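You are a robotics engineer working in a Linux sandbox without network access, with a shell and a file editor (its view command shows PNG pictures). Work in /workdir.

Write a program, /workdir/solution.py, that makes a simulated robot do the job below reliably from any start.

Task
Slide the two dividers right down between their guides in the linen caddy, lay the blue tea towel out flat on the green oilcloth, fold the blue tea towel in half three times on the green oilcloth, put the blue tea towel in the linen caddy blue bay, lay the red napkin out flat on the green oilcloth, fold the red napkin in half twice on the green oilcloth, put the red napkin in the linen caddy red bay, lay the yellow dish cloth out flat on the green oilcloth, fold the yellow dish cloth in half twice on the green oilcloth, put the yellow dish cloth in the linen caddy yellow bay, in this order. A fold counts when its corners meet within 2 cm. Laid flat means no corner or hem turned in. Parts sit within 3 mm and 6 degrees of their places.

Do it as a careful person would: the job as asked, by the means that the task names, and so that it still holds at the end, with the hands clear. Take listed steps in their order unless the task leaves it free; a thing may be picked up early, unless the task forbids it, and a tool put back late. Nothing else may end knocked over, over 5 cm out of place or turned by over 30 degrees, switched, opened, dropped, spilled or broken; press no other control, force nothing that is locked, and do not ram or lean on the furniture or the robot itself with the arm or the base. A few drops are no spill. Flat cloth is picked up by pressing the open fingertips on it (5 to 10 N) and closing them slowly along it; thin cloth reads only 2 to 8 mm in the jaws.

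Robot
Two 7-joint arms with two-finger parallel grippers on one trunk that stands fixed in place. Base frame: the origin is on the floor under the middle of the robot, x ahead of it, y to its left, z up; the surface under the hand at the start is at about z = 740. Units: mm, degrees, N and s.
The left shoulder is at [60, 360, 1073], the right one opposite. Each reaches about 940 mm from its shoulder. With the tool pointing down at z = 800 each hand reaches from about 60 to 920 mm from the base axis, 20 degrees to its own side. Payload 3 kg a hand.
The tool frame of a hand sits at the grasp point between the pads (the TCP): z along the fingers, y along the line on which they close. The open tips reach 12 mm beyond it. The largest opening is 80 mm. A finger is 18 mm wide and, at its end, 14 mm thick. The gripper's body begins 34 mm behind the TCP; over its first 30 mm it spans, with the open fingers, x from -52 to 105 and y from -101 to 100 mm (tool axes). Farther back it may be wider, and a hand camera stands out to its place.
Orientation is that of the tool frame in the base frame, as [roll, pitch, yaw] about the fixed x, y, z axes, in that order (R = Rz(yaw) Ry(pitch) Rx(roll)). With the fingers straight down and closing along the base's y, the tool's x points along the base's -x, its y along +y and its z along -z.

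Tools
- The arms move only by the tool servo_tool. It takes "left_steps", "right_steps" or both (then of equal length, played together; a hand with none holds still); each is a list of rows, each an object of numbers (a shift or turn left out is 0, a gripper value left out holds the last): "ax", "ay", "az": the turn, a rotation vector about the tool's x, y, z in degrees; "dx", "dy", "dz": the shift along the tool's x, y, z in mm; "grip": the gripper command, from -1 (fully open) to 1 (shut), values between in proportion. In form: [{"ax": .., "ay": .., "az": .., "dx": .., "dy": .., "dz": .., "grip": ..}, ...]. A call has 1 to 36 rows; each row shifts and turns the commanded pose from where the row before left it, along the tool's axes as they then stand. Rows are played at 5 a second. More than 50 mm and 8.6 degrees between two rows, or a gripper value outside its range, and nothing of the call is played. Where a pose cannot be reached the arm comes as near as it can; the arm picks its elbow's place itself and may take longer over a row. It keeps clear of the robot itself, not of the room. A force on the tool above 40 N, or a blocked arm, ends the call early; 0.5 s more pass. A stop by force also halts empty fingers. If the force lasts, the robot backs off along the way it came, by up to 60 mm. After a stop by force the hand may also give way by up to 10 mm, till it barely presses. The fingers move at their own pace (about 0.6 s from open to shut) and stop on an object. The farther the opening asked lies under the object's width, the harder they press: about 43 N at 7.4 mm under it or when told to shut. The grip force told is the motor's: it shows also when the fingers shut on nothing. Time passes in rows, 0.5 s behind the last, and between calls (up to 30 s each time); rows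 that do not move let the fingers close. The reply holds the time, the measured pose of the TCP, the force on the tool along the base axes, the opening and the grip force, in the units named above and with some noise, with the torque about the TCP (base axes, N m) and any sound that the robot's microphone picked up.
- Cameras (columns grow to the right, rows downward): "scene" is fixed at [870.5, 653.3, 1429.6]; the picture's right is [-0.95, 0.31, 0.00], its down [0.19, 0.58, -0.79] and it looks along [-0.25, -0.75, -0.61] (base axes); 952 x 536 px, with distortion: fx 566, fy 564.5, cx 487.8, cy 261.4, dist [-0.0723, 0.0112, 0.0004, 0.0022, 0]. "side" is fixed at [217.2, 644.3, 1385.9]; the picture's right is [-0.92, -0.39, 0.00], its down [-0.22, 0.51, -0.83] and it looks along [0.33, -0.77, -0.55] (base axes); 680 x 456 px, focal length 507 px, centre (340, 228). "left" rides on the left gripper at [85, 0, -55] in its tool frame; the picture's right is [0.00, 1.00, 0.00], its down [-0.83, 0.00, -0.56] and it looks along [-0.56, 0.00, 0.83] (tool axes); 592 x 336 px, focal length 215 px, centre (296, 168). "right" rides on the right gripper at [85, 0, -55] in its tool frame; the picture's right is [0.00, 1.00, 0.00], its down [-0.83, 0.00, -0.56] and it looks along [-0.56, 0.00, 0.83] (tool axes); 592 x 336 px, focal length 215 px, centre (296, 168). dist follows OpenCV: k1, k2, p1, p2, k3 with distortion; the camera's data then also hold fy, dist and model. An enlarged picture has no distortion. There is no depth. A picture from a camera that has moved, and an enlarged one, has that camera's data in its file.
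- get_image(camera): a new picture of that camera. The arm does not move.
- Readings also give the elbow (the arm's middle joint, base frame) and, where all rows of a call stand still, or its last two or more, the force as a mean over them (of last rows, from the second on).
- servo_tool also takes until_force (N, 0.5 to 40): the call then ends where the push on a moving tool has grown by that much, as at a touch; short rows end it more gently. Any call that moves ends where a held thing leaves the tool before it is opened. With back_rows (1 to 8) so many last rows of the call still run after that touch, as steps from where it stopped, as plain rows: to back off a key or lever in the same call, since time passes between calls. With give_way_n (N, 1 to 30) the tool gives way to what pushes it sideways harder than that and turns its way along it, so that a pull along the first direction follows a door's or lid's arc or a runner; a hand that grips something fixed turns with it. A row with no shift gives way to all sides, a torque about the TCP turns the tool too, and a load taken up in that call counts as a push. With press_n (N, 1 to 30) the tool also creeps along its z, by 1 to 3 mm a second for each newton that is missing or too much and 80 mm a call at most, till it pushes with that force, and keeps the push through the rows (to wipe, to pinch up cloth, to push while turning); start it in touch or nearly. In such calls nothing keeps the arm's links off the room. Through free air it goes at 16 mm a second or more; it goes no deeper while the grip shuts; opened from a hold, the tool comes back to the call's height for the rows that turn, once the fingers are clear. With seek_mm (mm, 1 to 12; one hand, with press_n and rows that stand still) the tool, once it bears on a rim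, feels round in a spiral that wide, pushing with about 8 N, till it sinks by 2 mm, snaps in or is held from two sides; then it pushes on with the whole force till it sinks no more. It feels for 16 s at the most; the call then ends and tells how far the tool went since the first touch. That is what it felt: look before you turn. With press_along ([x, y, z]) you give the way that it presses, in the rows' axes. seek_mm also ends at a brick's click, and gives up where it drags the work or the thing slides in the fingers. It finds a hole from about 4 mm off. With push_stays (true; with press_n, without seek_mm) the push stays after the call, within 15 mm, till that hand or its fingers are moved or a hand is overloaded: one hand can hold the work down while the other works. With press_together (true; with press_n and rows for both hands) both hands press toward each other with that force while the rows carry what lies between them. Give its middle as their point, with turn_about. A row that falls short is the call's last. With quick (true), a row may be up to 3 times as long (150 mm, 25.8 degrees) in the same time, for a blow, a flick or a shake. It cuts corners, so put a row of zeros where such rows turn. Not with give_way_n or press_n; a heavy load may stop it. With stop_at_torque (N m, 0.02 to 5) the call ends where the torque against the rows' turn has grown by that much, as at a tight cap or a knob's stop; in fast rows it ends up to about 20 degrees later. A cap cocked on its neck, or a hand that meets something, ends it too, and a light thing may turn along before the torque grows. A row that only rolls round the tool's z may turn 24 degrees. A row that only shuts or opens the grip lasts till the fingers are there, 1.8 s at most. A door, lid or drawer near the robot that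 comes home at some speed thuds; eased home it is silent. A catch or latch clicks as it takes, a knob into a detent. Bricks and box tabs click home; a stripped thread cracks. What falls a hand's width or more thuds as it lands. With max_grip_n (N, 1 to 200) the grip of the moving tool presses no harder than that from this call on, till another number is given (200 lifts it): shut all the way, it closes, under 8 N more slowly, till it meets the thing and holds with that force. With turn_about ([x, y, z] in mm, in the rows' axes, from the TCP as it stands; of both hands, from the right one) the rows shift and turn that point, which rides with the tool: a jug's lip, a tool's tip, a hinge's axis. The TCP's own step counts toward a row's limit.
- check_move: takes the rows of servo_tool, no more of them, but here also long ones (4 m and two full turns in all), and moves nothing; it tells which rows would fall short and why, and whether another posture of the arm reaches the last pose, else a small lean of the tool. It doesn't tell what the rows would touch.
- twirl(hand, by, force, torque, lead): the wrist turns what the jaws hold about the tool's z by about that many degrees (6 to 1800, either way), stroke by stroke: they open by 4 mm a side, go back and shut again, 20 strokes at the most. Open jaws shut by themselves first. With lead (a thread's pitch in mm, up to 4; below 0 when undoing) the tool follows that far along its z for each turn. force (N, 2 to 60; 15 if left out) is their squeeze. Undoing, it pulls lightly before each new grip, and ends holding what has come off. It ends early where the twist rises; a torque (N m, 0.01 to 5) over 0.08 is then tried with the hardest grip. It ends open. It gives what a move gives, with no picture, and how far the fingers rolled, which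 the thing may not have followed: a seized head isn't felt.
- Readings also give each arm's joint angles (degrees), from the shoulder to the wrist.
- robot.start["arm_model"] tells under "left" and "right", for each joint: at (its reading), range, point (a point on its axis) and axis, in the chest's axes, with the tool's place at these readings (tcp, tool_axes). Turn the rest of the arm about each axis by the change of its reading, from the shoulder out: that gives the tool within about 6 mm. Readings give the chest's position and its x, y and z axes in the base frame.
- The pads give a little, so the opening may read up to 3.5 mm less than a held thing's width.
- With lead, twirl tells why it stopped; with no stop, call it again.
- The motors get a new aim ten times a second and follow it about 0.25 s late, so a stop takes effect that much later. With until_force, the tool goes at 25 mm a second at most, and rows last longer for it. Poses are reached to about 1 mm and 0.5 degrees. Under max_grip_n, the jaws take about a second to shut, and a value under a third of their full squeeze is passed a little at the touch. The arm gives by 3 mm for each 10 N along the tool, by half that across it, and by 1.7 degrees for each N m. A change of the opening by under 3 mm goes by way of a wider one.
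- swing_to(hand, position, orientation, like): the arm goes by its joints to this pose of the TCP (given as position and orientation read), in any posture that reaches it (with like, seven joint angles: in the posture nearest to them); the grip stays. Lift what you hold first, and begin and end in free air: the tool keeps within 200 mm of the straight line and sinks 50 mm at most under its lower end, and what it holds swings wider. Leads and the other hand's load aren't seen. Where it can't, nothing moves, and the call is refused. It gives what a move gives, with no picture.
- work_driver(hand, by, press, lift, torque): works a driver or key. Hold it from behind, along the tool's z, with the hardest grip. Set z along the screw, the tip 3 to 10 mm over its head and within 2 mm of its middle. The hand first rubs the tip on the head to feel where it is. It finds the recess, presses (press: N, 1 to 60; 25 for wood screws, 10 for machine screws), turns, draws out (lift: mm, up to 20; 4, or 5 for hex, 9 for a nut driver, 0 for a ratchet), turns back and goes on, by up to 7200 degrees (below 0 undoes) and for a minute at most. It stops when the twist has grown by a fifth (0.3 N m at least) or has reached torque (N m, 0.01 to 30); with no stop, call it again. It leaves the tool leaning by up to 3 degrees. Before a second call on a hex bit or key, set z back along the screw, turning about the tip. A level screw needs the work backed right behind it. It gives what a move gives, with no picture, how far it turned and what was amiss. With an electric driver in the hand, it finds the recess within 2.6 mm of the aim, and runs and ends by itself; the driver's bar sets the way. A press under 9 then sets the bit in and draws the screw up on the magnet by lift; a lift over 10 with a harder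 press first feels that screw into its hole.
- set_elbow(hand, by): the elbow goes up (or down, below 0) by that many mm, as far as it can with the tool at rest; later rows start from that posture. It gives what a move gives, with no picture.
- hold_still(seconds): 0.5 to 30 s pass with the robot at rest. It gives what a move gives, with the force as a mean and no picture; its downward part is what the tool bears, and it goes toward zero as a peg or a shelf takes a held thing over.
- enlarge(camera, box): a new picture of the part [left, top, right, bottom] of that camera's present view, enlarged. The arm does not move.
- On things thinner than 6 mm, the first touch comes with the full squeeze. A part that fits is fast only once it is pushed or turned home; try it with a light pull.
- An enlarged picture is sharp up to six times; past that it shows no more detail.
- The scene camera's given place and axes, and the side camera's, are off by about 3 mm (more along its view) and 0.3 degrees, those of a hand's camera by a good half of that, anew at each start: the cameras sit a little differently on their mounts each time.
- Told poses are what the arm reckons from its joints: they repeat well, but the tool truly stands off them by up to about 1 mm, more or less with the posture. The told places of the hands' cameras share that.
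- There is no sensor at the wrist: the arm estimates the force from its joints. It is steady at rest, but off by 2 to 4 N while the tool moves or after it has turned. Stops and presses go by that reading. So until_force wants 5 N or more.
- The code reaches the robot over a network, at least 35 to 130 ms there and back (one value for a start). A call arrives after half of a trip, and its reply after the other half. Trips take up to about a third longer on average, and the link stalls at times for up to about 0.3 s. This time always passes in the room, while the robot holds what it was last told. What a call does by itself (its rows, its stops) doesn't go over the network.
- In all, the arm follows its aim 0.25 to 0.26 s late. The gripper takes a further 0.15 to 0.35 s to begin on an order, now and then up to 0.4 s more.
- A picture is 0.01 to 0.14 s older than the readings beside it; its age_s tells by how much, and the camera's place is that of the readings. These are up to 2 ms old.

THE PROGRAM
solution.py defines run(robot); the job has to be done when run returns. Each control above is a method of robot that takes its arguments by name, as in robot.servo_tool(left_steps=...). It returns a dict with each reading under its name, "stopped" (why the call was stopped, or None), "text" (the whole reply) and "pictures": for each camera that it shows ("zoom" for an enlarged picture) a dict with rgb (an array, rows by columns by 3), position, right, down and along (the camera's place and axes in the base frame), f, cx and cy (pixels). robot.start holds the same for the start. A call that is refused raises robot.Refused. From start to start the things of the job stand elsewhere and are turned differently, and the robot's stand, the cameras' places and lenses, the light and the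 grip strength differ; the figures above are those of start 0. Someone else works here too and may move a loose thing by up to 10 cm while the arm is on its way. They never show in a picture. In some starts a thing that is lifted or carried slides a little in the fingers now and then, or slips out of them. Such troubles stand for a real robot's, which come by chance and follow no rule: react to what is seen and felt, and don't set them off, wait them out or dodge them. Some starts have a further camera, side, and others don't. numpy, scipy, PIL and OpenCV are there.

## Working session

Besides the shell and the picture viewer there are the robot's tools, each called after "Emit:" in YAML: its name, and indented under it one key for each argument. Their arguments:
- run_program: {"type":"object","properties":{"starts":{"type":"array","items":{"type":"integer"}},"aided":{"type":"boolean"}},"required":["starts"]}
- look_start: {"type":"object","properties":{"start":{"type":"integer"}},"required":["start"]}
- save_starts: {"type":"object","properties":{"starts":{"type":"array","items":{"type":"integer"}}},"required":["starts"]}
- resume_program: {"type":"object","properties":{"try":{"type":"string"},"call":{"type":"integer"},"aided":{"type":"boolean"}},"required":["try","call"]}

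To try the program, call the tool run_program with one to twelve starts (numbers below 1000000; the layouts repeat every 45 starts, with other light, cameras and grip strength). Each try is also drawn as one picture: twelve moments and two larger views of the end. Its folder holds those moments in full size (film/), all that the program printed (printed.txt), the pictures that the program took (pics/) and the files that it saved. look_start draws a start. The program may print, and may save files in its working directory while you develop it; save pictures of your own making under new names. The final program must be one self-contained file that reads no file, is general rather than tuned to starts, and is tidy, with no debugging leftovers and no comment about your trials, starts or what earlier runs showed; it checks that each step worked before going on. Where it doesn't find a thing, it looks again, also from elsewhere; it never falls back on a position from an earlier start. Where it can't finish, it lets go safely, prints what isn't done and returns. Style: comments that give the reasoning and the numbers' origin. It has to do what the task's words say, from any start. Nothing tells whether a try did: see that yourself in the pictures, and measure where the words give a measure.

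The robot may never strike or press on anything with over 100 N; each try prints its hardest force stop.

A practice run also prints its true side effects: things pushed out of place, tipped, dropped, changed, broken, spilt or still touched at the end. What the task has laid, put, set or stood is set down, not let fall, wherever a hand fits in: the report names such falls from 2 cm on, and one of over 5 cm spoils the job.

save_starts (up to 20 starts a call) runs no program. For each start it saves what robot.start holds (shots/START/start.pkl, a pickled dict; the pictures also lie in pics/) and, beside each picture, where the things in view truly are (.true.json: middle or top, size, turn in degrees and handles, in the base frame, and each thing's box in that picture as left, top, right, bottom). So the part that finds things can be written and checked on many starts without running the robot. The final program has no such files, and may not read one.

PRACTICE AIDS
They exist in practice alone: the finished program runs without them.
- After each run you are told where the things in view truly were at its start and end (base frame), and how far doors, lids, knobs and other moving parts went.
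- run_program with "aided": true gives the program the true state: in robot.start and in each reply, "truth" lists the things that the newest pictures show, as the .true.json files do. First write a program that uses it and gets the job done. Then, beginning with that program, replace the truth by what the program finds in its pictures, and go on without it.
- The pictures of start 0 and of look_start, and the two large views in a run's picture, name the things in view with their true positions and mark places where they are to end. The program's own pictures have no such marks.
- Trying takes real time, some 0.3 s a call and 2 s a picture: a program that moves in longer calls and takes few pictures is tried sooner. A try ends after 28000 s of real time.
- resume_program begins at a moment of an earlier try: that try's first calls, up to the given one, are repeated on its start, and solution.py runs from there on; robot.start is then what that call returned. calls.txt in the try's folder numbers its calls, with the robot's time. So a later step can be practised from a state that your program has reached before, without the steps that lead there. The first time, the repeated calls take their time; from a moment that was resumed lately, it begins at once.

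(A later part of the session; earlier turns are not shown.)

```bash
cd /workdir; ls; wc -l src/*.py dev/*.py; cat src/10_head.py src/20_arms.py
```

```text
__pycache__
dev
old
pics
runs
shots
solution.py
src
start0
view
   105 src/10_head.py
   195 src/20_arms.py
   123 src/30_vision.py
   167 src/40_shape.py
   157 src/50_bench.py
   170 src/55_pinch.py
   280 src/60_spread.py
   172 src/65_fold.py
    14 dev/an20.py
    14 dev/an21.py
     9 dev/an22.py
    15 dev/an23.py
    13 dev/an24.py
    11 dev/an25.py
    13 dev/an34.py
   101 dev/base0.py
    32 dev/col.py
    10 dev/col2.py
    32 dev/col3.py
    62 dev/dbg.py
    23 dev/e1.py
    23 dev/e10.py
    38 dev/e11.py
    11 dev/e12.py
    26 dev/e13.py
    16 dev/e14.py
    23 dev/e15.py
    29 dev/e16.py
    25 dev/e17.py
    12 dev/e18.py
    39 dev/e2.py
    28 dev/e3.py
     5 dev/e4.py
    13 dev/e5.py
    19 dev/e6.py
     5 dev/e7.py
    15 dev/e8.py
    18 dev/e9.py
    34 dev/fake.py
    13 dev/looks.py
    17 dev/mk.py
     9 dev/mont.py
    19 dev/off1.py
    26 dev/ortho.py
    13 dev/ov.py
   227 dev/x_common.py
    39 dev/x_div.py
    57 dev/x_fold.py
    14 dev/x_see.py
  2531 total
import itertools
import math
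from collections import namedtuple

import cv2
import numpy as np
from scipy import ndimage, optimize
from scipy.spatial.transform import Rotation

HANDS = ("left", "right")
OTHER = {"left": "right", "right": "left"}
SIDE = {"left": 1.0, "right": -1.0}         # the sign of y on each hand's own side
UP = np.array([0.0, 0.0, 1.0])

TABLE = 740.0                               # height of the table top, as given
TOUCH = TABLE + 12.0                        # height of the TCP with the finger tips on the table
LAYER = 2.0                                 # what one layer of cloth reads in the jaws


class Trouble(Exception):
    """A step did not go as planned; the caller tries again or gives up."""


def vec(*values):
    return np.array(values, float)


def unit(v):
    return v / max(np.linalg.norm(v), 1e-9)


def dist(a, b):
    return float(np.linalg.norm(np.asarray(a, float) - b))


def heading(v):
    return math.degrees(math.atan2(v[1], v[0]))


def toward(angle):
    return vec(math.cos(math.radians(angle)), math.sin(math.radians(angle)))


def left_of(v):
    return vec(-v[1], v[0])


def turned(v, angle):
    cos, sin = toward(angle)
    return cos * v + sin * left_of(v)


def wrap(angle, about=0.0, period=360.0):
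    return (angle - about + period / 2) % period - period / 2 + about


def at(xy, z):
    return vec(xy[0], xy[1], z)


def eased(share):
    return share * share * (3.0 - 2.0 * share)


def tilt(lean):
    """The rotation that swings downward fingers toward the level direction `lean` (degrees)."""
    return cv2.Rodrigues(np.radians([lean[1], -lean[0], 0.0]))[0]


class Stance:
    """A pose with the fingers down, in numbers that can be blended without losing whole turns.
    The jaws close across the heading `yaw`, and the hand's camera sits opposite to it."""

    def __init__(self, spot, yaw=0.0, lean=(0.0, 0.0)):
        self.spot, self.yaw, self.lean = np.asarray(spot, float), yaw, np.asarray(lean, float)
        cos, sin = toward(yaw)
        self.axes = tilt(self.lean) @ [[-cos, -sin, 0], [-sin, cos, 0], [0, 0, -1]]

    @property
    def xy(self):
        return self.spot[:2]

    def carry(self, points):
        """Points of the tool frame in the base frame."""
        return self.spot + np.asarray(points) @ self.axes.T

    def moved(self, shift):
        return Stance(self.spot + np.r_[shift, 0.0][:3], self.yaw, self.lean)

    def level(self, z):
        return Stance(at(self.spot, z), self.yaw, self.lean)

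    def blend(self, other, share):
        return Stance(self.spot + (other.spot - self.spot) * share,
                      self.yaw + (other.yaw - self.yaw) * share,
                      self.lean + (other.lean - self.lean) * share)

    def angle_to(self, other):
        return math.hypot(other.yaw - self.yaw, dist(other.lean, self.lean))


def each(stances, change):
    return {hand: change(stance) for hand, stance in stances.items()}


# ---------------------------------------------------------------------------------------------
# The arms: what they can reach, what they would touch, and how they are moved
# ---------------------------------------------------------------------------------------------

SHOULDER = {"left": vec(60, 360, 1073), "right": vec(60, -360, 1073)}
# From robot.start["arm_model"]: the wrist's centre lies 207 mm behind the TCP and 88 mm off the
# tool's axis, and the elbow's range holds it between 201 and 719 mm from the shoulder.
WRIST_BACK, WRIST_OFF, FOLDED, STRETCHED = 207.0, 88.0, 220.0, 712.0
CAMERA_SEAT = vec(85, 0, -55)

# The hand as balls (x, y, z, radius in the tool frame) round the given outline of its body.
HAND_BALLS = np.array([[0, -68, -68, 38], [0, -24, -68, 38], [0, 24, -68, 38], [0, 68, -68, 38],
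                       [82, 0, -60, 28], [45, 0, -85, 28], [-25, 0, -65, 31], [0, 0, -130, 56],
                       [-45, 40, -135, 42], [0, 0, -200, 58],
                       [0, 0, -255, 55], [0, 28, -12, 24], [0, -28, -12, 24]], float)
# The rim of the hand's underside, which begins 34 mm behind the TCP.
HAND_RIM = np.array([[x, y, -34] for x in (-32, 0, 32) for y in (-101, -50, 50, 101)]
                    + [[105, 22, -34], [105, -22, -34], [68, 0, -34], [-52, 0, -34]], float)


def outward(hand, spot):
    return unit((spot[:2] - SHOULDER[hand][:2]))


def wrist_of(hand, stance):
    """Where the wrist's centre comes when it is swung toward the shoulder, as the arm holds it."""
    axis = stance.axes[:, 2]
    back = stance.spot - WRIST_BACK * axis
    home = SHOULDER[hand] - back
    return back + WRIST_OFF * unit(home - (home @ axis) * axis)


def span_of(hand, stance):
    return dist(wrist_of(hand, stance), SHOULDER[hand])


def roll_of(hand, stance):
    """The last joint's angle, roughly: 0 with the camera on the shoulder's side of the hand."""
    return SIDE[hand] * (stance.yaw - heading(outward(hand, stance.spot - WRIST_BACK * stance.axes[:, 2])))


def reaches(hand, stance, spare=0.0):
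    """The last joint turns from -209 to 119 degrees; a swung elbow uses up some of that."""
    return FOLDED < span_of(hand, stance) < STRETCHED - spare and -170.0 < roll_of(hand, stance) < 100.0


def eased_reach(hand, stance, most=30.0):
    """The same place with the fingers leaning outward or inward as far as the arm needs it;
    a degree of lean moves the wrist by 3.6 mm."""
    lean = 0.0
    for _ in range(4):
        span = span_of(hand, Stance(stance.spot, stance.yaw, stance.lean + lean * outward(hand, stance.spot)))
        lean = np.clip(lean + (span - np.clip(span, FOLDED + 25, STRETCHED - 12)) / 3.2, -most, most)
    return Stance(stance.spot, stance.yaw, stance.lean + lean * outward(hand, stance.spot))


def balls_of(hand, stance):
    """Hand, wrist and forearm as balls in the base frame."""
    wrist = wrist_of(hand, stance)
    inward = unit(SHOULDER[hand] - wrist)
    across = at(unit(-left_of(inward)), 0)
    forearm = unit(inward + 0.45 * UP)
    centres = [wrist, wrist + 75 * across, wrist - 30 * across, wrist + 100 * forearm + 55 * across,
               wrist + 100 * forearm, wrist + 200 * forearm]
    return np.vstack([stance.carry(HAND_BALLS[:, :3]), centres]), np.r_[HAND_BALLS[:, 3], 60, 52, 55, 45, 50, 62]


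def room_between(stances):
    """The gap between the two arms."""
    (a, ra), (b, rb) = (balls_of(hand, stances[hand]) for hand in HANDS)
    return float((np.linalg.norm(a[:, None] - b[None], axis=2) - ra[:, None] - rb[None]).min())


class Arms:
    """Turns stances in the base frame into the rows of servo_tool and keeps the newest readings."""

    ROW = 0.2                               # seconds that a row lasts

    def __init__(self, robot):
        self.robot = robot
        self.state = robot.start

    def call(self, tool, **arguments):
        try:
            reply = getattr(self.robot, tool)(**arguments)
        except self.robot.Refused as refusal:
            raise Trouble(f"{tool} was refused: {refusal}") from refusal
        if "left_position" in reply:
            self.state = reply
        dbg_call(self, tool, reply)                                                         #DBG
        return reply

    def stance(self, hand):
        spot = vec(*self.state[hand + "_position"])
        axes = Rotation.from_euler("xyz", self.state[hand + "_orientation"], degrees=True).as_matrix()
        lean = unit(axes[:2, 2]) * math.degrees(math.acos(min(1.0, -axes[2, 2])))
        yaw = heading(-tilt(lean).T @ axes[:, 0])
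        by_joint = heading(outward(hand, spot)) + SIDE[hand] * self.state[hand + "_joint angles"][6]
        return Stance(spot, wrap(yaw, by_joint), lean)

    def stances(self, hands=HANDS):
        return {hand: self.stance(hand) for hand in hands}

    def gap(self, hand):
        return self.state[hand + "_finger_gap"]

    def force(self, hand):
        return vec(*self.state[hand + "_ft_force"])

    def play(self, tracks, gaps=None, **options):
        """Plays one stance a row for each hand; `gaps` holds one opening, or one for each row.
        Returns why the call was stopped, or None."""
        count = len(next(iter(tracks.values())))
        openings = None if gaps is None else np.broadcast_to(gaps, count)
        last = self.stances(tracks)
        for first in range(0, count, 36):
            steps, quick = {}, False
            for hand, track in tracks.items():
                rows = steps[hand + "_steps"] = []
                for index in range(first, min(count, first + 36)):
                    back = last[hand].axes.T
                    shift = back @ (track[index].spot - last[hand].spot)
                    turn = Rotation.from_matrix(back @ track[index].axes).as_rotvec(degrees=True)
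                    quick |= bool(np.linalg.norm(shift) > 49.5 or np.linalg.norm(turn) > 8.5)
                    rows.append(dict(zip(("dx", "dy", "dz", "ax", "ay", "az"), map(float, np.r_[shift, turn]))))
                    if openings is not None:
                        rows[-1]["grip"] = float(1.0 - openings[index] / 40.0)
                    last[hand] = track[index]
            reply = self.call("servo_tool", **steps, **options, **({"quick": True} if quick else {}))
            if reply["stopped"]:
                return reply["stopped"]
        return None

    def follow(self, tracks, gaps=None, **options):
        """As play, but refuses a way that brings the arms together, and minds a stop."""
        now = self.stances()
        room = min(room_between(now) - 2.0, 8.0)
        for stances in zip(*tracks.values()):
            if room_between({**now, **dict(zip(tracks, stances))}) < room:
                raise Trouble("the arms would meet")
        stopped = self.play(tracks, gaps, **options)
        if stopped:
            raise Trouble(stopped)
        if any(dist(self.stance(hand).spot, track[-1].spot) > 15 for hand, track in tracks.items()):
            say('SHORT', {h: (t[-1].spot, t[-1].yaw, t[-1].lean, self.stance(h).spot, self.state[h + '_joint angles']) for h, t in tracks.items()})   #DBG
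            raise Trouble("an arm fell short")

    def route(self, legs):
        """Straight lines from the present stances; a leg is ({hand: stance}, speed)."""
        last = self.stances({hand for goal, _ in legs for hand in goal})
        tracks = {hand: [] for hand in last}
        for goal, speed in legs:
            goal = {**last, **goal}
            seconds = max(max(dist(goal[hand].spot, last[hand].spot) / speed,
                              last[hand].angle_to(goal[hand]) / 75.0) for hand in last)
            count = max(1, math.ceil(seconds / self.ROW))
            for hand in last:
                tracks[hand] += [last[hand].blend(goal[hand], (row + 1) / count) for row in range(count)]
            last = goal
        return tracks

    def move(self, *goals, speed=500.0, gap=None):
        self.follow(self.route([(goal, speed) for goal in goals]), gap)

    def trace(self, curve, seconds, gaps=None):
        """Follows curve(0..1), which gives {hand: stance}, starting and ending gently."""
        now = self.stances()
        for count in range(max(2, round(seconds / self.ROW)), 60):
            stations = [curve(eased((row + 1) / count)) for row in range(count)]
            if all(dist(a[hand].spot, b[hand].spot) < 120 and a[hand].angle_to(b[hand]) < 17
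                   for a, b in zip([now] + stations, stations) for hand in b):
                break
        self.follow({hand: [station[hand] for station in stations] for hand in stations[0]}, gaps)

    def glide(self, goal, seconds):
        """A straight, gentle move, for hands that carry something."""
        start = self.stances(goal)
        self.trace(lambda share: {hand: start[hand].blend(goal[hand], share) for hand in goal}, seconds)

    def grip(self, hands, gaps, **options):
        """Works the jaws, one row for each opening, with the hands standing still."""
        return self.play({hand: [self.stance(hand)] * len(gaps) for hand in hands}, gaps, **options)

    def raise_elbow(self, hand):
        """Turns of the hand swing the elbow aside bit by bit, toward the wall or the other arm.
        With the third and fifth joints at zero it stands on top again."""
        joints = list(self.state[hand + "_joint angles"])
        if abs(joints[2]) > 14:
            stance = self.stance(hand)
            joints[0], joints[2], joints[4] = -SIDE[hand] * heading(outward(hand, stance.spot)), 0.0, 0.0
            self.call("swing_to", hand=hand, position=list(map(float, stance.spot)), like=joints,
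                      orientation=self.state[hand + "_orientation"])
            say('elbow', hand, self.state[hand + '_joint angles'])                           #DBG
```

```bash
cd /workdir; cat src/30_vision.py src/40_shape.py src/50_bench.py
```

```text
# ---------------------------------------------------------------------------------------------
# Pictures, and plans of the table made from them
# ---------------------------------------------------------------------------------------------

BLACK = np.float32([24, 22, 28])            # the cameras' raised black level, taken off before ratios


class Picture:
    """One picture with its camera; maps between pixels and the base frame."""

    def __init__(self, data, on_hand=True):
        self.rgb = data.get("rgb")
        self.position = np.asarray(data["position"], float)
        self.axes = np.array([data["right"], data["down"], data["along"]], float)
        self.focal = vec(data["f"], data.get("fy", data["f"]))
        self.centre = vec(data["cx"], data["cy"])
        self.distortion = data.get("dist")
        self.on_hand = on_hand

    def slopes(self, points):
        local = (np.asarray(points) - self.position) @ self.axes.T
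        return local[..., :2] / np.maximum(local[..., 2:], 1e-3)

    def pixels(self, points):
        slopes = self.slopes(points)
        if self.distortion is not None:
            k1, k2, p1, p2, k3 = self.distortion
            x, y = np.moveaxis(np.clip(slopes, -1.5, 1.5), -1, 0)
            r = x * x + y * y
            gain = 1 + r * (k1 + r * (k2 + r * k3))
            slopes = np.stack([x * gain + 2 * p1 * x * y + p2 * (r + 2 * x * x),
                               y * gain + 2 * p2 * x * y + p1 * (r + 2 * y * y)], -1)
        return slopes * self.focal + self.centre

    def sample(self, points):
        """The colours at a 2-D array of points, and which of them are in view."""
        spots = np.clip(self.pixels(points) - 0.5, -1e4, 1e4).astype(np.float32)
        height, width = self.rgb.shape[:2]
        seen = (spots >= 1).all(-1) & (spots <= (width - 2, height - 2)).all(-1)
        if self.on_hand:
            # The open fingers stand in the lower part of a hand's picture, on both sides.
            across, below = np.moveaxis(self.slopes(points), -1, 0)
            seen &= (below < 0.25) | (np.abs(across) < 0.33)
        colours = cv2.remap(self.rgb.astype(np.float32), spots, None, cv2.INTER_LINEAR,
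                            borderMode=cv2.BORDER_REPLICATE)
        return colours, seen


def hand_camera(stance):
    """The camera of a hand that stands so, by its given seat, without a picture."""
    right, down, along = np.array([[0, 1, 0], [-0.829, 0, -0.559], [-0.559, 0, 0.829]]) @ stance.axes.T
    return Picture(dict(position=stance.carry(CAMERA_SEAT), right=right, down=down, along=along,
                        f=215.0, cx=296.0, cy=168.0))


def viewpoint(xy, height, yaw=0.0, pitch=23.0):
    """The stance that puts a hand's camera so high over a place. At a pitch of 23 degrees the
    picture's part that is free of the fingers reaches equally far ahead and behind."""
    stance = Stance(at(xy, TABLE + height), yaw, -pitch * toward(yaw))
    return stance.moved(-stance.axes @ CAMERA_SEAT)


class Grid:
    """A raster over the table: rows run along x, columns along y."""

    def __init__(self, centre, half, cell=1.0):
        self.cell = cell
        self.origin = np.asarray(centre[:2], float) - half
        self.shape = tuple(int(round(2 * h / cell)) + 1 for h in half)
        self.xy = self.origin + cell * np.moveaxis(np.indices(self.shape), 0, -1)

    def points(self, z):
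        return np.dstack([self.xy, np.full(self.shape, float(z))])

    def corners(self, z):
        return self.points(z)[[0, 0, -1, -1], [0, -1, -1, 0]]

    def cells(self, xy):
        return (np.asarray(xy) - self.origin) / self.cell

    def read(self, raster, xy):
        index = np.moveaxis(self.cells(xy), -1, 0)
        return ndimage.map_coordinates(raster, index.reshape(2, -1), order=1, mode="nearest",
                                       output=float).reshape(index.shape[1:])

    def outline(self, mask):
        """The longest outer contour of a mask, anticlockwise seen from above."""
        contours, _ = cv2.findContours(mask.astype(np.uint8), cv2.RETR_EXTERNAL, cv2.CHAIN_APPROX_NONE)
        ring = self.origin + self.cell * max(contours, key=cv2.contourArea)[:, 0, ::-1]
        return ring if cv2.contourArea(ring.astype(np.float32), True) > 0 else ring[::-1]


def tint(colours):
    """log(red / green) and log(blue / green): these hold under shadow and exposure."""
    logs = np.log(np.maximum(colours - BLACK, 4.0))
    return logs[..., [0, 2]] - logs[..., 1:2]


def disc(radius):
    return cv2.getStructuringElement(cv2.MORPH_ELLIPSE, (2 * radius + 1, 2 * radius + 1))


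def opened(mask, radius):
    return cv2.morphologyEx(mask.astype(np.uint8), cv2.MORPH_OPEN, disc(radius)) > 0


def closed(mask, radius):
    return cv2.morphologyEx(mask.astype(np.uint8), cv2.MORPH_CLOSE, disc(radius)) > 0


def grown(mask, radius):
    return cv2.dilate(mask.astype(np.uint8), disc(radius)) > 0


def largest(mask):
    """The largest connected part of a mask, with its holes filled."""
    labels, count = ndimage.label(mask)
    if count == 0:
        return mask
    return ndimage.binary_fill_holes(labels == 1 + np.argmax(np.bincount(labels.ravel())[1:]))


# ---------------------------------------------------------------------------------------------
# What the outline of a cloth tells
# ---------------------------------------------------------------------------------------------

# ways: the directions of its two edges, away from it; runs: how far each stays straight;
# blunt: how far the outline stays behind the point where those edges would meet.
Vertex = namedtuple("Vertex", "xy angle ways runs blunt index")


def evenly(ring):
    """A closed outline, lightly smoothed, with a point at every millimetre."""
    ring = ndimage.gaussian_filter1d(ring, 1.2, axis=0, mode="wrap")
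    ring = np.vstack([ring, ring[:1]])
    way = np.r_[0, np.cumsum(np.linalg.norm(np.diff(ring, axis=0), axis=1))]
    steps = np.arange(0, way[-1], 1.0)
    return np.stack([np.interp(steps, way, ring[:, 0]), np.interp(steps, way, ring[:, 1])], -1)


def line_through(points):
    """The middle of the points and their direction, from the first toward the last."""
    middle = points.mean(0)
    way = np.linalg.svd(points - middle, full_matrices=False)[2][0]
    return middle, way * np.sign(way @ (points[-1] - points[0]) + 1e-9)


def straight_run(points):
    """How many of the points keep close to their chord; a hem waves by 2 to 3 mm."""
    for count in range(16, len(points), 4):
        chord = unit(points[count] - points[0])
        if np.abs((points[:count] - points[0]) @ left_of(chord)).max() > 2.5 + 0.012 * count:
            return count - 4
    return len(points)


def vertices_of(ring):
    """The convex corners of an anticlockwise outline."""
    ahead, behind = np.roll(ring, -16, 0) - ring, ring - np.roll(ring, 16, 0)
    turn = wrap(np.degrees(np.arctan2(*ahead.T[::-1]) - np.arctan2(*behind.T[::-1])))
    found = []
    for index in np.flatnonzero((turn > 28) & (turn == ndimage.maximum_filter1d(turn, 33, mode="wrap"))):
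        lines, runs = [], []
        for sense in (1, -1):
            points = ring[(index + sense * np.arange(6, min(520, len(ring) // 2))) % len(ring)]
            run = straight_run(points)
            lines.append(line_through(points[:int(np.clip(run - 6, 12, 70))]))
            runs.append(run + 3)
        (p, u), (q, v) = lines
        angle = math.degrees(math.acos(np.clip(u @ v, -1, 1)))
        meet = p + u * ((q - p) @ left_of(v)) / (u @ left_of(v)) if 25 < angle < 165 else ring[index]
        blunt = np.linalg.norm(ring[np.arange(index - 12, index + 13) % len(ring)] - meet, axis=1).min()
        found.append(Vertex(meet if blunt < 6 else ring[index], angle, (u, v), runs, blunt, index))
    return found


def inward(vertex):
    """The bisector, into the cloth; the first edge runs anticlockwise, with the cloth on its left."""
    return toward(heading(vertex.ways[0]) + vertex.angle / 2)


def squareness(vertex):
    """From 0 to 1: how much this looks like one of the cloth's own corners, lying free."""
    return float(np.clip(1.6 - abs(vertex.angle - 90) / 9, 0, 1) * np.clip(2.0 - vertex.blunt / 4, 0, 1)
                 * np.clip((min(vertex.runs) - 12) / 36, 0, 1))


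# A place to pinch: a point of the outline, the way from it into the cloth, by how many degrees
# the jaws may close off that way, how far in the outer finger's face is set, and their opening.
Hold = namedtuple("Hold", "xy inward slack tail jaws")
TAIL = 12.0                                 # nearly all of the outer finger's tip is on the cloth
# Two places to spread a cloth by; hem: the length of the side whose ends they are, if they are.
Pair = namedtuple("Pair", "worth holds hem")


def tip_hold(vertex):
    return Hold(vertex.xy, inward(vertex), 60, -6 if D.scoop else TAIL, 44)


def hem_hold(ring, vertex, edge, way, along=13.0):
    """Across an edge that leaves a vertex by `way`; a whole finger's width lies on the cloth."""
    point = ring[np.linalg.norm(ring - vertex.xy - way * along, axis=1).argmin()]
    return Hold(point, left_of(way) * (1, -1)[edge], 20, TAIL, 44)


def pairs_of(ring, vertices, cloth, last_holds):
    """The pairs worth trying. Hung from two neighbouring corners, a cloth falls open. Hung from a
    corner and any other point, it lies folded once, along a line through that corner, and one of
    that corner's hems then shows in full in the outline, with a right angle at its other end.
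    So the best bet is a straight edge as long as a side that ends in a right angle. The edge
    between the last holds is a fold, and what trailed farthest behind them is a corner."""
    behind = {v.index: 0.0 for v in vertices}
    if len(last_holds) == 2:
        depths = [abs((v.xy - last_holds[0]) @ left_of(unit(last_holds[1] - last_holds[0]))) for v in vertices]
        behind = {v.index: depth / max(max(depths), 100.0) for v, depth in zip(vertices, depths)}
    pairs = []
    for u, v in itertools.permutations(vertices, 2):
        length, way = dist(u.xy, v.xy), unit(v.xy - u.xy)
        if length < 170:
            continue
        stretch = ring[np.arange(u.index + 30, u.index + max((v.index - u.index) % len(ring) - 30, 31)) % len(ring)]
        straight = np.clip(2.0 - np.abs((stretch - u.xy) @ left_of(way)).max() / (8 + 0.03 * length), 0, 1)
        side = cloth.width if length < 1.05 * cloth.width else cloth.length
        square = sorted([squareness(u) * (u.ways[0] @ way > 0.95), squareness(v) * (v.ways[1] @ way < -0.95)])
        trailing = max(behind[u.index], behind[v.index])
        stale = len(last_holds) == 2 and trailing < 0.3
        if straight > 0 and length < 1.05 * side and not stale:
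            whole = length > 0.84 * side
            sure = min(1.0, 0.2 + 0.55 * square[1] + 0.15 * square[0] + 0.4 * trailing ** 2) * straight
            gain = (1.0 if whole else 0.85 * length / side) * (1.0 if side == cloth.length else 0.8)
            holds = [hem_hold(ring, end, edge, sense * way) if end.angle > 72 and whole else tip_hold(end)
                     for edge, (end, sense) in enumerate(((u, 1), (v, -1)))]
            pairs.append(Pair(0.3 + 0.7 * sure * gain, holds, side if whole else None))
        if u.index < v.index:
            # Held by opposite corners, a square lies doubled with no corner free to take.
            doubles = cloth.length == cloth.width and length > 1.25 * cloth.width
            worth = 0.2 + 0.08 * (squareness(u) + squareness(v)) + 0.2 * length / cloth.length + 0.1 * trailing
            pairs.append(Pair(worth - 0.2 * doubles - 0.3 * stale, [tip_hold(u), tip_hold(v)], None))
    for u, v in itertools.permutations(vertices, 2):
        for edge in (0, 1):
            if squareness(u) > 0.4 and u.runs[edge] > 85 and dist(u.xy, v.xy) > 1.15 * cloth.width:
                pairs.append(Pair(0.48 + 0.05 * squareness(v), [hem_hold(ring, u, edge, u.ways[edge], 70), tip_hold(v)], None))
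    return pairs


class Frame:
    """The four straight sides that an outline would have without its dents. Corner k lies
    between the sides k - 1 and k; side 0 is the far one, then come left, near and right."""

    def __init__(self, ring):
        centre, size, angle = cv2.minAreaRect(ring.astype(np.float32))
        self.ring = ring
        self.normals, self.offsets = [], []
        for side in range(4):
            normal = toward(wrap(angle, 0, 90) + 90 * side)
            depth, along = ((ring - centre) @ np.array([normal, left_of(normal)]).T).T
            chosen = (depth > 0.5 * depth.max()) & (np.abs(along) < 0.8 * along.max())
            slope, offset = 0.0, depth.max()
            for slack in (12, 6, 3, 3):
                if chosen.sum() > 12:
                    slope, offset = np.polyfit(along[chosen], depth[chosen], 1)
                chosen &= depth > offset + slope * along - slack
            self.normals.append(unit(normal - slope * left_of(normal)))
            self.offsets.append(self.normals[-1] @ (centre + offset * normal))
        self.corners = np.array([np.linalg.solve([self.normals[k - 1], self.normals[k]],
                                                 [self.offsets[k - 1], self.offsets[k]]) for k in range(4)])
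        self.centre = self.corners.mean(0)
        self.lengths = np.linalg.norm(np.roll(self.corners, -1, 0) - self.corners, axis=1)

    def missing(self, points):
        """How far the outline stays inside these points of the frame."""
        contour = self.ring.astype(np.float32)
        return np.array([max(0.0, -cv2.pointPolygonTest(contour, tuple(map(float, p)), True)) for p in points])

    def along(self, side, shares):
        first, second = self.corners[side], self.corners[(side + 1) % 4]
        return first + np.outer(shares, second - first)

    def dent(self, side):
        """The deepest dent in a side, away from its corners, and where it is."""
        points = self.along(side, np.linspace(0.15, 0.85, 15))
        depths = self.missing(points)
        return depths.max(), points[depths.argmax()]

    @property
    def skew(self):
        return abs(dist(*self.corners[::2]) - dist(*self.corners[1::2]))


# ---------------------------------------------------------------------------------------------
# The table: where the oilcloth and the cloths are, and where the hands may go
# ---------------------------------------------------------------------------------------------

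# Sizes as the cloths measure in a picture when they lie flat.
Cloth = namedtuple("Cloth", "name colour length width folds")
CLOTHS = (Cloth("blue tea towel", "blue", 414.0, 294.0, 3),
          Cloth("red napkin", "red", 291.0, 291.0, 2),
          Cloth("yellow dish cloth", "yellow", 255.0, 255.0, 2))


def green(tints):
    """Only the oilcloth has less red and less blue than green, in any light."""
    return (tints[..., 0] < -0.08) & (tints[..., 1] < -0.05)


def dyed(tints, on_green):
    """Which cloth each cell shows, by its tint against the oilcloth's. Wood reads about
    (0.42, 0), so on the bare table red and yellow have to stand out further."""
    red, blue = np.moveaxis(tints, -1, 0)
    return {"blue": (blue > 0.18) & (red < 0.36),
            "red": (red > np.where(on_green, 0.45, 0.7)) & (blue > -0.05),
            "yellow": (red > 0.2) & (red < 0.62) & (blue < np.where(on_green, 0.05, -0.15))}


class Sight:
    """One cloth as it lies: its outline, and how far each place is from the other things."""

    def __init__(self, grid, mask, blocked):
        self.grid, self.mask = grid, mask
        self.area = float(mask.sum()) * grid.cell ** 2
        self.ring = evenly(grid.outline(mask))
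        self.vertices = vertices_of(self.ring)
        self.clearance = ndimage.distance_transform_edt(~blocked) * grid.cell

    def room(self, points):
        return self.grid.read(self.clearance, np.atleast_2d(points)).min()


class Bench:
    CRUISE = TOUCH + 100.0                  # the hand's underside clears everything on the table
    HIGH_EDGE = TABLE + 58.0                # the dividers stand 52 mm over the table

    def __init__(self, robot):
        self.arms = Arms(robot)
        self.middle = self.half = None      # of the oilcloth
        self.table_edge = None              # the x at which the table begins
        self.caddy_edge = None              # the y at which the caddy begins
        self.stand = None                   # the middle of the dividers' stand
        self.white = {}                     # the oilcloth's tint in each hand's camera

    def zoom(self, hand, points):
        """An enlarged picture, from a hand's camera, of the part that holds these points."""
        pixels = hand_camera(self.arms.stance(hand)).pixels(points)
        box = np.r_[np.clip(pixels.min(0), 0, (560, 316)), np.clip(pixels.max(0), (32, 20), (592, 336))]
        reply = self.arms.call("enlarge", camera=hand, box=[int(edge) for edge in box])
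        return Picture(reply["pictures"]["zoom"])

    def find_oilcloth(self):
        """Looks from high over the middle of the arms' reach, then again from over what it found."""
        guesses = [vec(520, 0), vec(520, -180), vec(660, 0), vec(400, 0), vec(520, 180)]
        for _ in range(8):
            guess = guesses.pop(0)
            self.arms.move({hand: eased_reach(hand, viewpoint(guess + (0, SIDE[hand] * 190), 490))
                            for hand in HANDS}, gap=80)
            grid = Grid(guess, (330, 460), 1.5)
            tints, mask = {}, np.zeros(grid.shape, bool)
            for hand in HANDS:
                colours, seen = self.zoom(hand, grid.corners(TABLE)).sample(grid.points(TABLE))
                tints[hand] = tint(cv2.GaussianBlur(colours, (0, 0), 1.0))
                tints[hand][~seen] = 0.0
                mask |= green(tints[hand])
            mask = opened(mask, 3)
            if mask.sum() * grid.cell ** 2 > 4e4:
                low, high = np.percentile(grid.xy[mask & largest(mask)], (0.5, 99.5), axis=0)
                middle, half = (low + high) / 2, (high - low) / 2 + 1.5
                if abs(middle[0] - guess[0]) < 25 and abs(middle[1] - guess[1]) < 120:
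                    self.middle, self.half = middle, half
                    self.white = {hand: np.median(t[mask & green(t)], axis=0) for hand, t in tints.items()}
                    return
                guesses.insert(0, middle)
            if not guesses:
                break
        raise Trouble("the oilcloth was not found")

    def lookout(self, hand):
        """Where a hand waits, with all of the oilcloth in its camera's view."""
        return eased_reach(hand, viewpoint(self.middle + (0, SIDE[hand] * 190), 450))

    def aside(self, hand):
        """Where a hand leaves the whole oilcloth to the other; the right one has a wall beside it."""
        return viewpoint(self.middle + (-30, 380 if hand == "left" else -320), 480)

    def withdraw(self):
        """Both hands rise, open and go to their lookouts; if they hinder each other, they part first."""
        for attempt in range(4):
            now = self.arms.stances()
            apart = unit(now["left"].xy - now["right"].xy) * 25.0 * attempt
            legs = [{hand: eased_reach(hand, stance.moved(SIDE[hand] * apart).level(max(stance.spot[2], self.CRUISE)))
                     for hand, stance in now.items()}]
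            goal = {hand: self.lookout(hand) for hand in HANDS}
            if attempt:
                legs += [{hand: goal[hand]} for hand in (HANDS if attempt % 2 else HANDS[::-1])]
            if all(dist(now[hand].spot, goal[hand].spot) < 5 and self.arms.gap(hand) > 75 for hand in HANDS):
                break
            try:
                tracks = self.arms.route([(leg, 550.0) for leg in legs + [goal]])
                low = [any(track[row].spot[2] < self.CRUISE - 1 for track in tracks.values())
                       for row in range(len(tracks["left"]))]
                self.arms.follow(tracks, np.where(low, max(map(self.arms.gap, HANDS)), 80).clip(0, 80))
                break
            except Trouble as trouble:
                say('WITHDRAW', trouble)                                                    #DBG
                if attempt == 3:
                    raise trouble
        for hand in HANDS:
            self.arms.raise_elbow(hand)

    def see(self, cloth, hands=HANDS, centre=None, height=TABLE + 2.0):
        """The cloth as these hands' cameras see it from where they are, or None. What stands up
        from the table is seen displaced, each camera its own way; only what all see is kept."""
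        grid = Grid(self.middle if centre is None else centre, (250, 290))
        offset = grid.xy - self.middle
        on_green = (np.abs(offset) < self.half - 3).all(-1)
        # The table ends 15 mm before the oilcloth; the stand's corners lie 67 mm from its middle.
        barred = (grid.xy[..., 1] < self.caddy_edge) | (offset[..., 0] < -self.half[0] - 22)
        near_stand = np.linalg.norm(grid.xy - self.stand, axis=-1) < 67
        mine, others = ~barred, np.zeros(grid.shape, bool)
        plans = []                                                                          #DBG
        for hand in hands:
            colours, seen = self.zoom(hand, grid.corners(TABLE)).sample(grid.points(height))
            plans.append(colours.clip(0, 255).astype(np.uint8))                             #DBG
            masks = dyed(tint(cv2.GaussianBlur(colours, (0, 0), 0.8)) - self.white[hand], on_green & ~near_stand)
            mine &= closed(opened(masks.pop(cloth.colour) & seen & ~barred, 1), 2)
            for mask in masks.values():
                others |= opened(mask & seen, 3)
        mine = largest(mine)
        if mine.sum() < 0.06 * cloth.length * cloth.width:
            return None
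        sight = Sight(grid, mine, barred | near_stand | (others & ~grown(mine, 6)))
        dbg_sight(self, cloth, sight, plans)                                                #DBG
        return sight

    def look(self, cloth):
        self.withdraw()
        return self.see(cloth)

    def floor_under(self, points):
        """How low the body of a hand may come at these points."""
        over_caddy = (points[:, 1] < self.caddy_edge + 8) & (points[:, 0] > self.table_edge + 20)
        return np.where(over_caddy, self.HIGH_EDGE, TABLE + 18)

    def fits(self, hand, stance):
        """In reach, with the hand's body clear of the table and of the caddy."""
        rim = stance.carry(HAND_RIM)
        return reaches(hand, stance) and (rim[:, 2] > self.floor_under(rim)).all()
```

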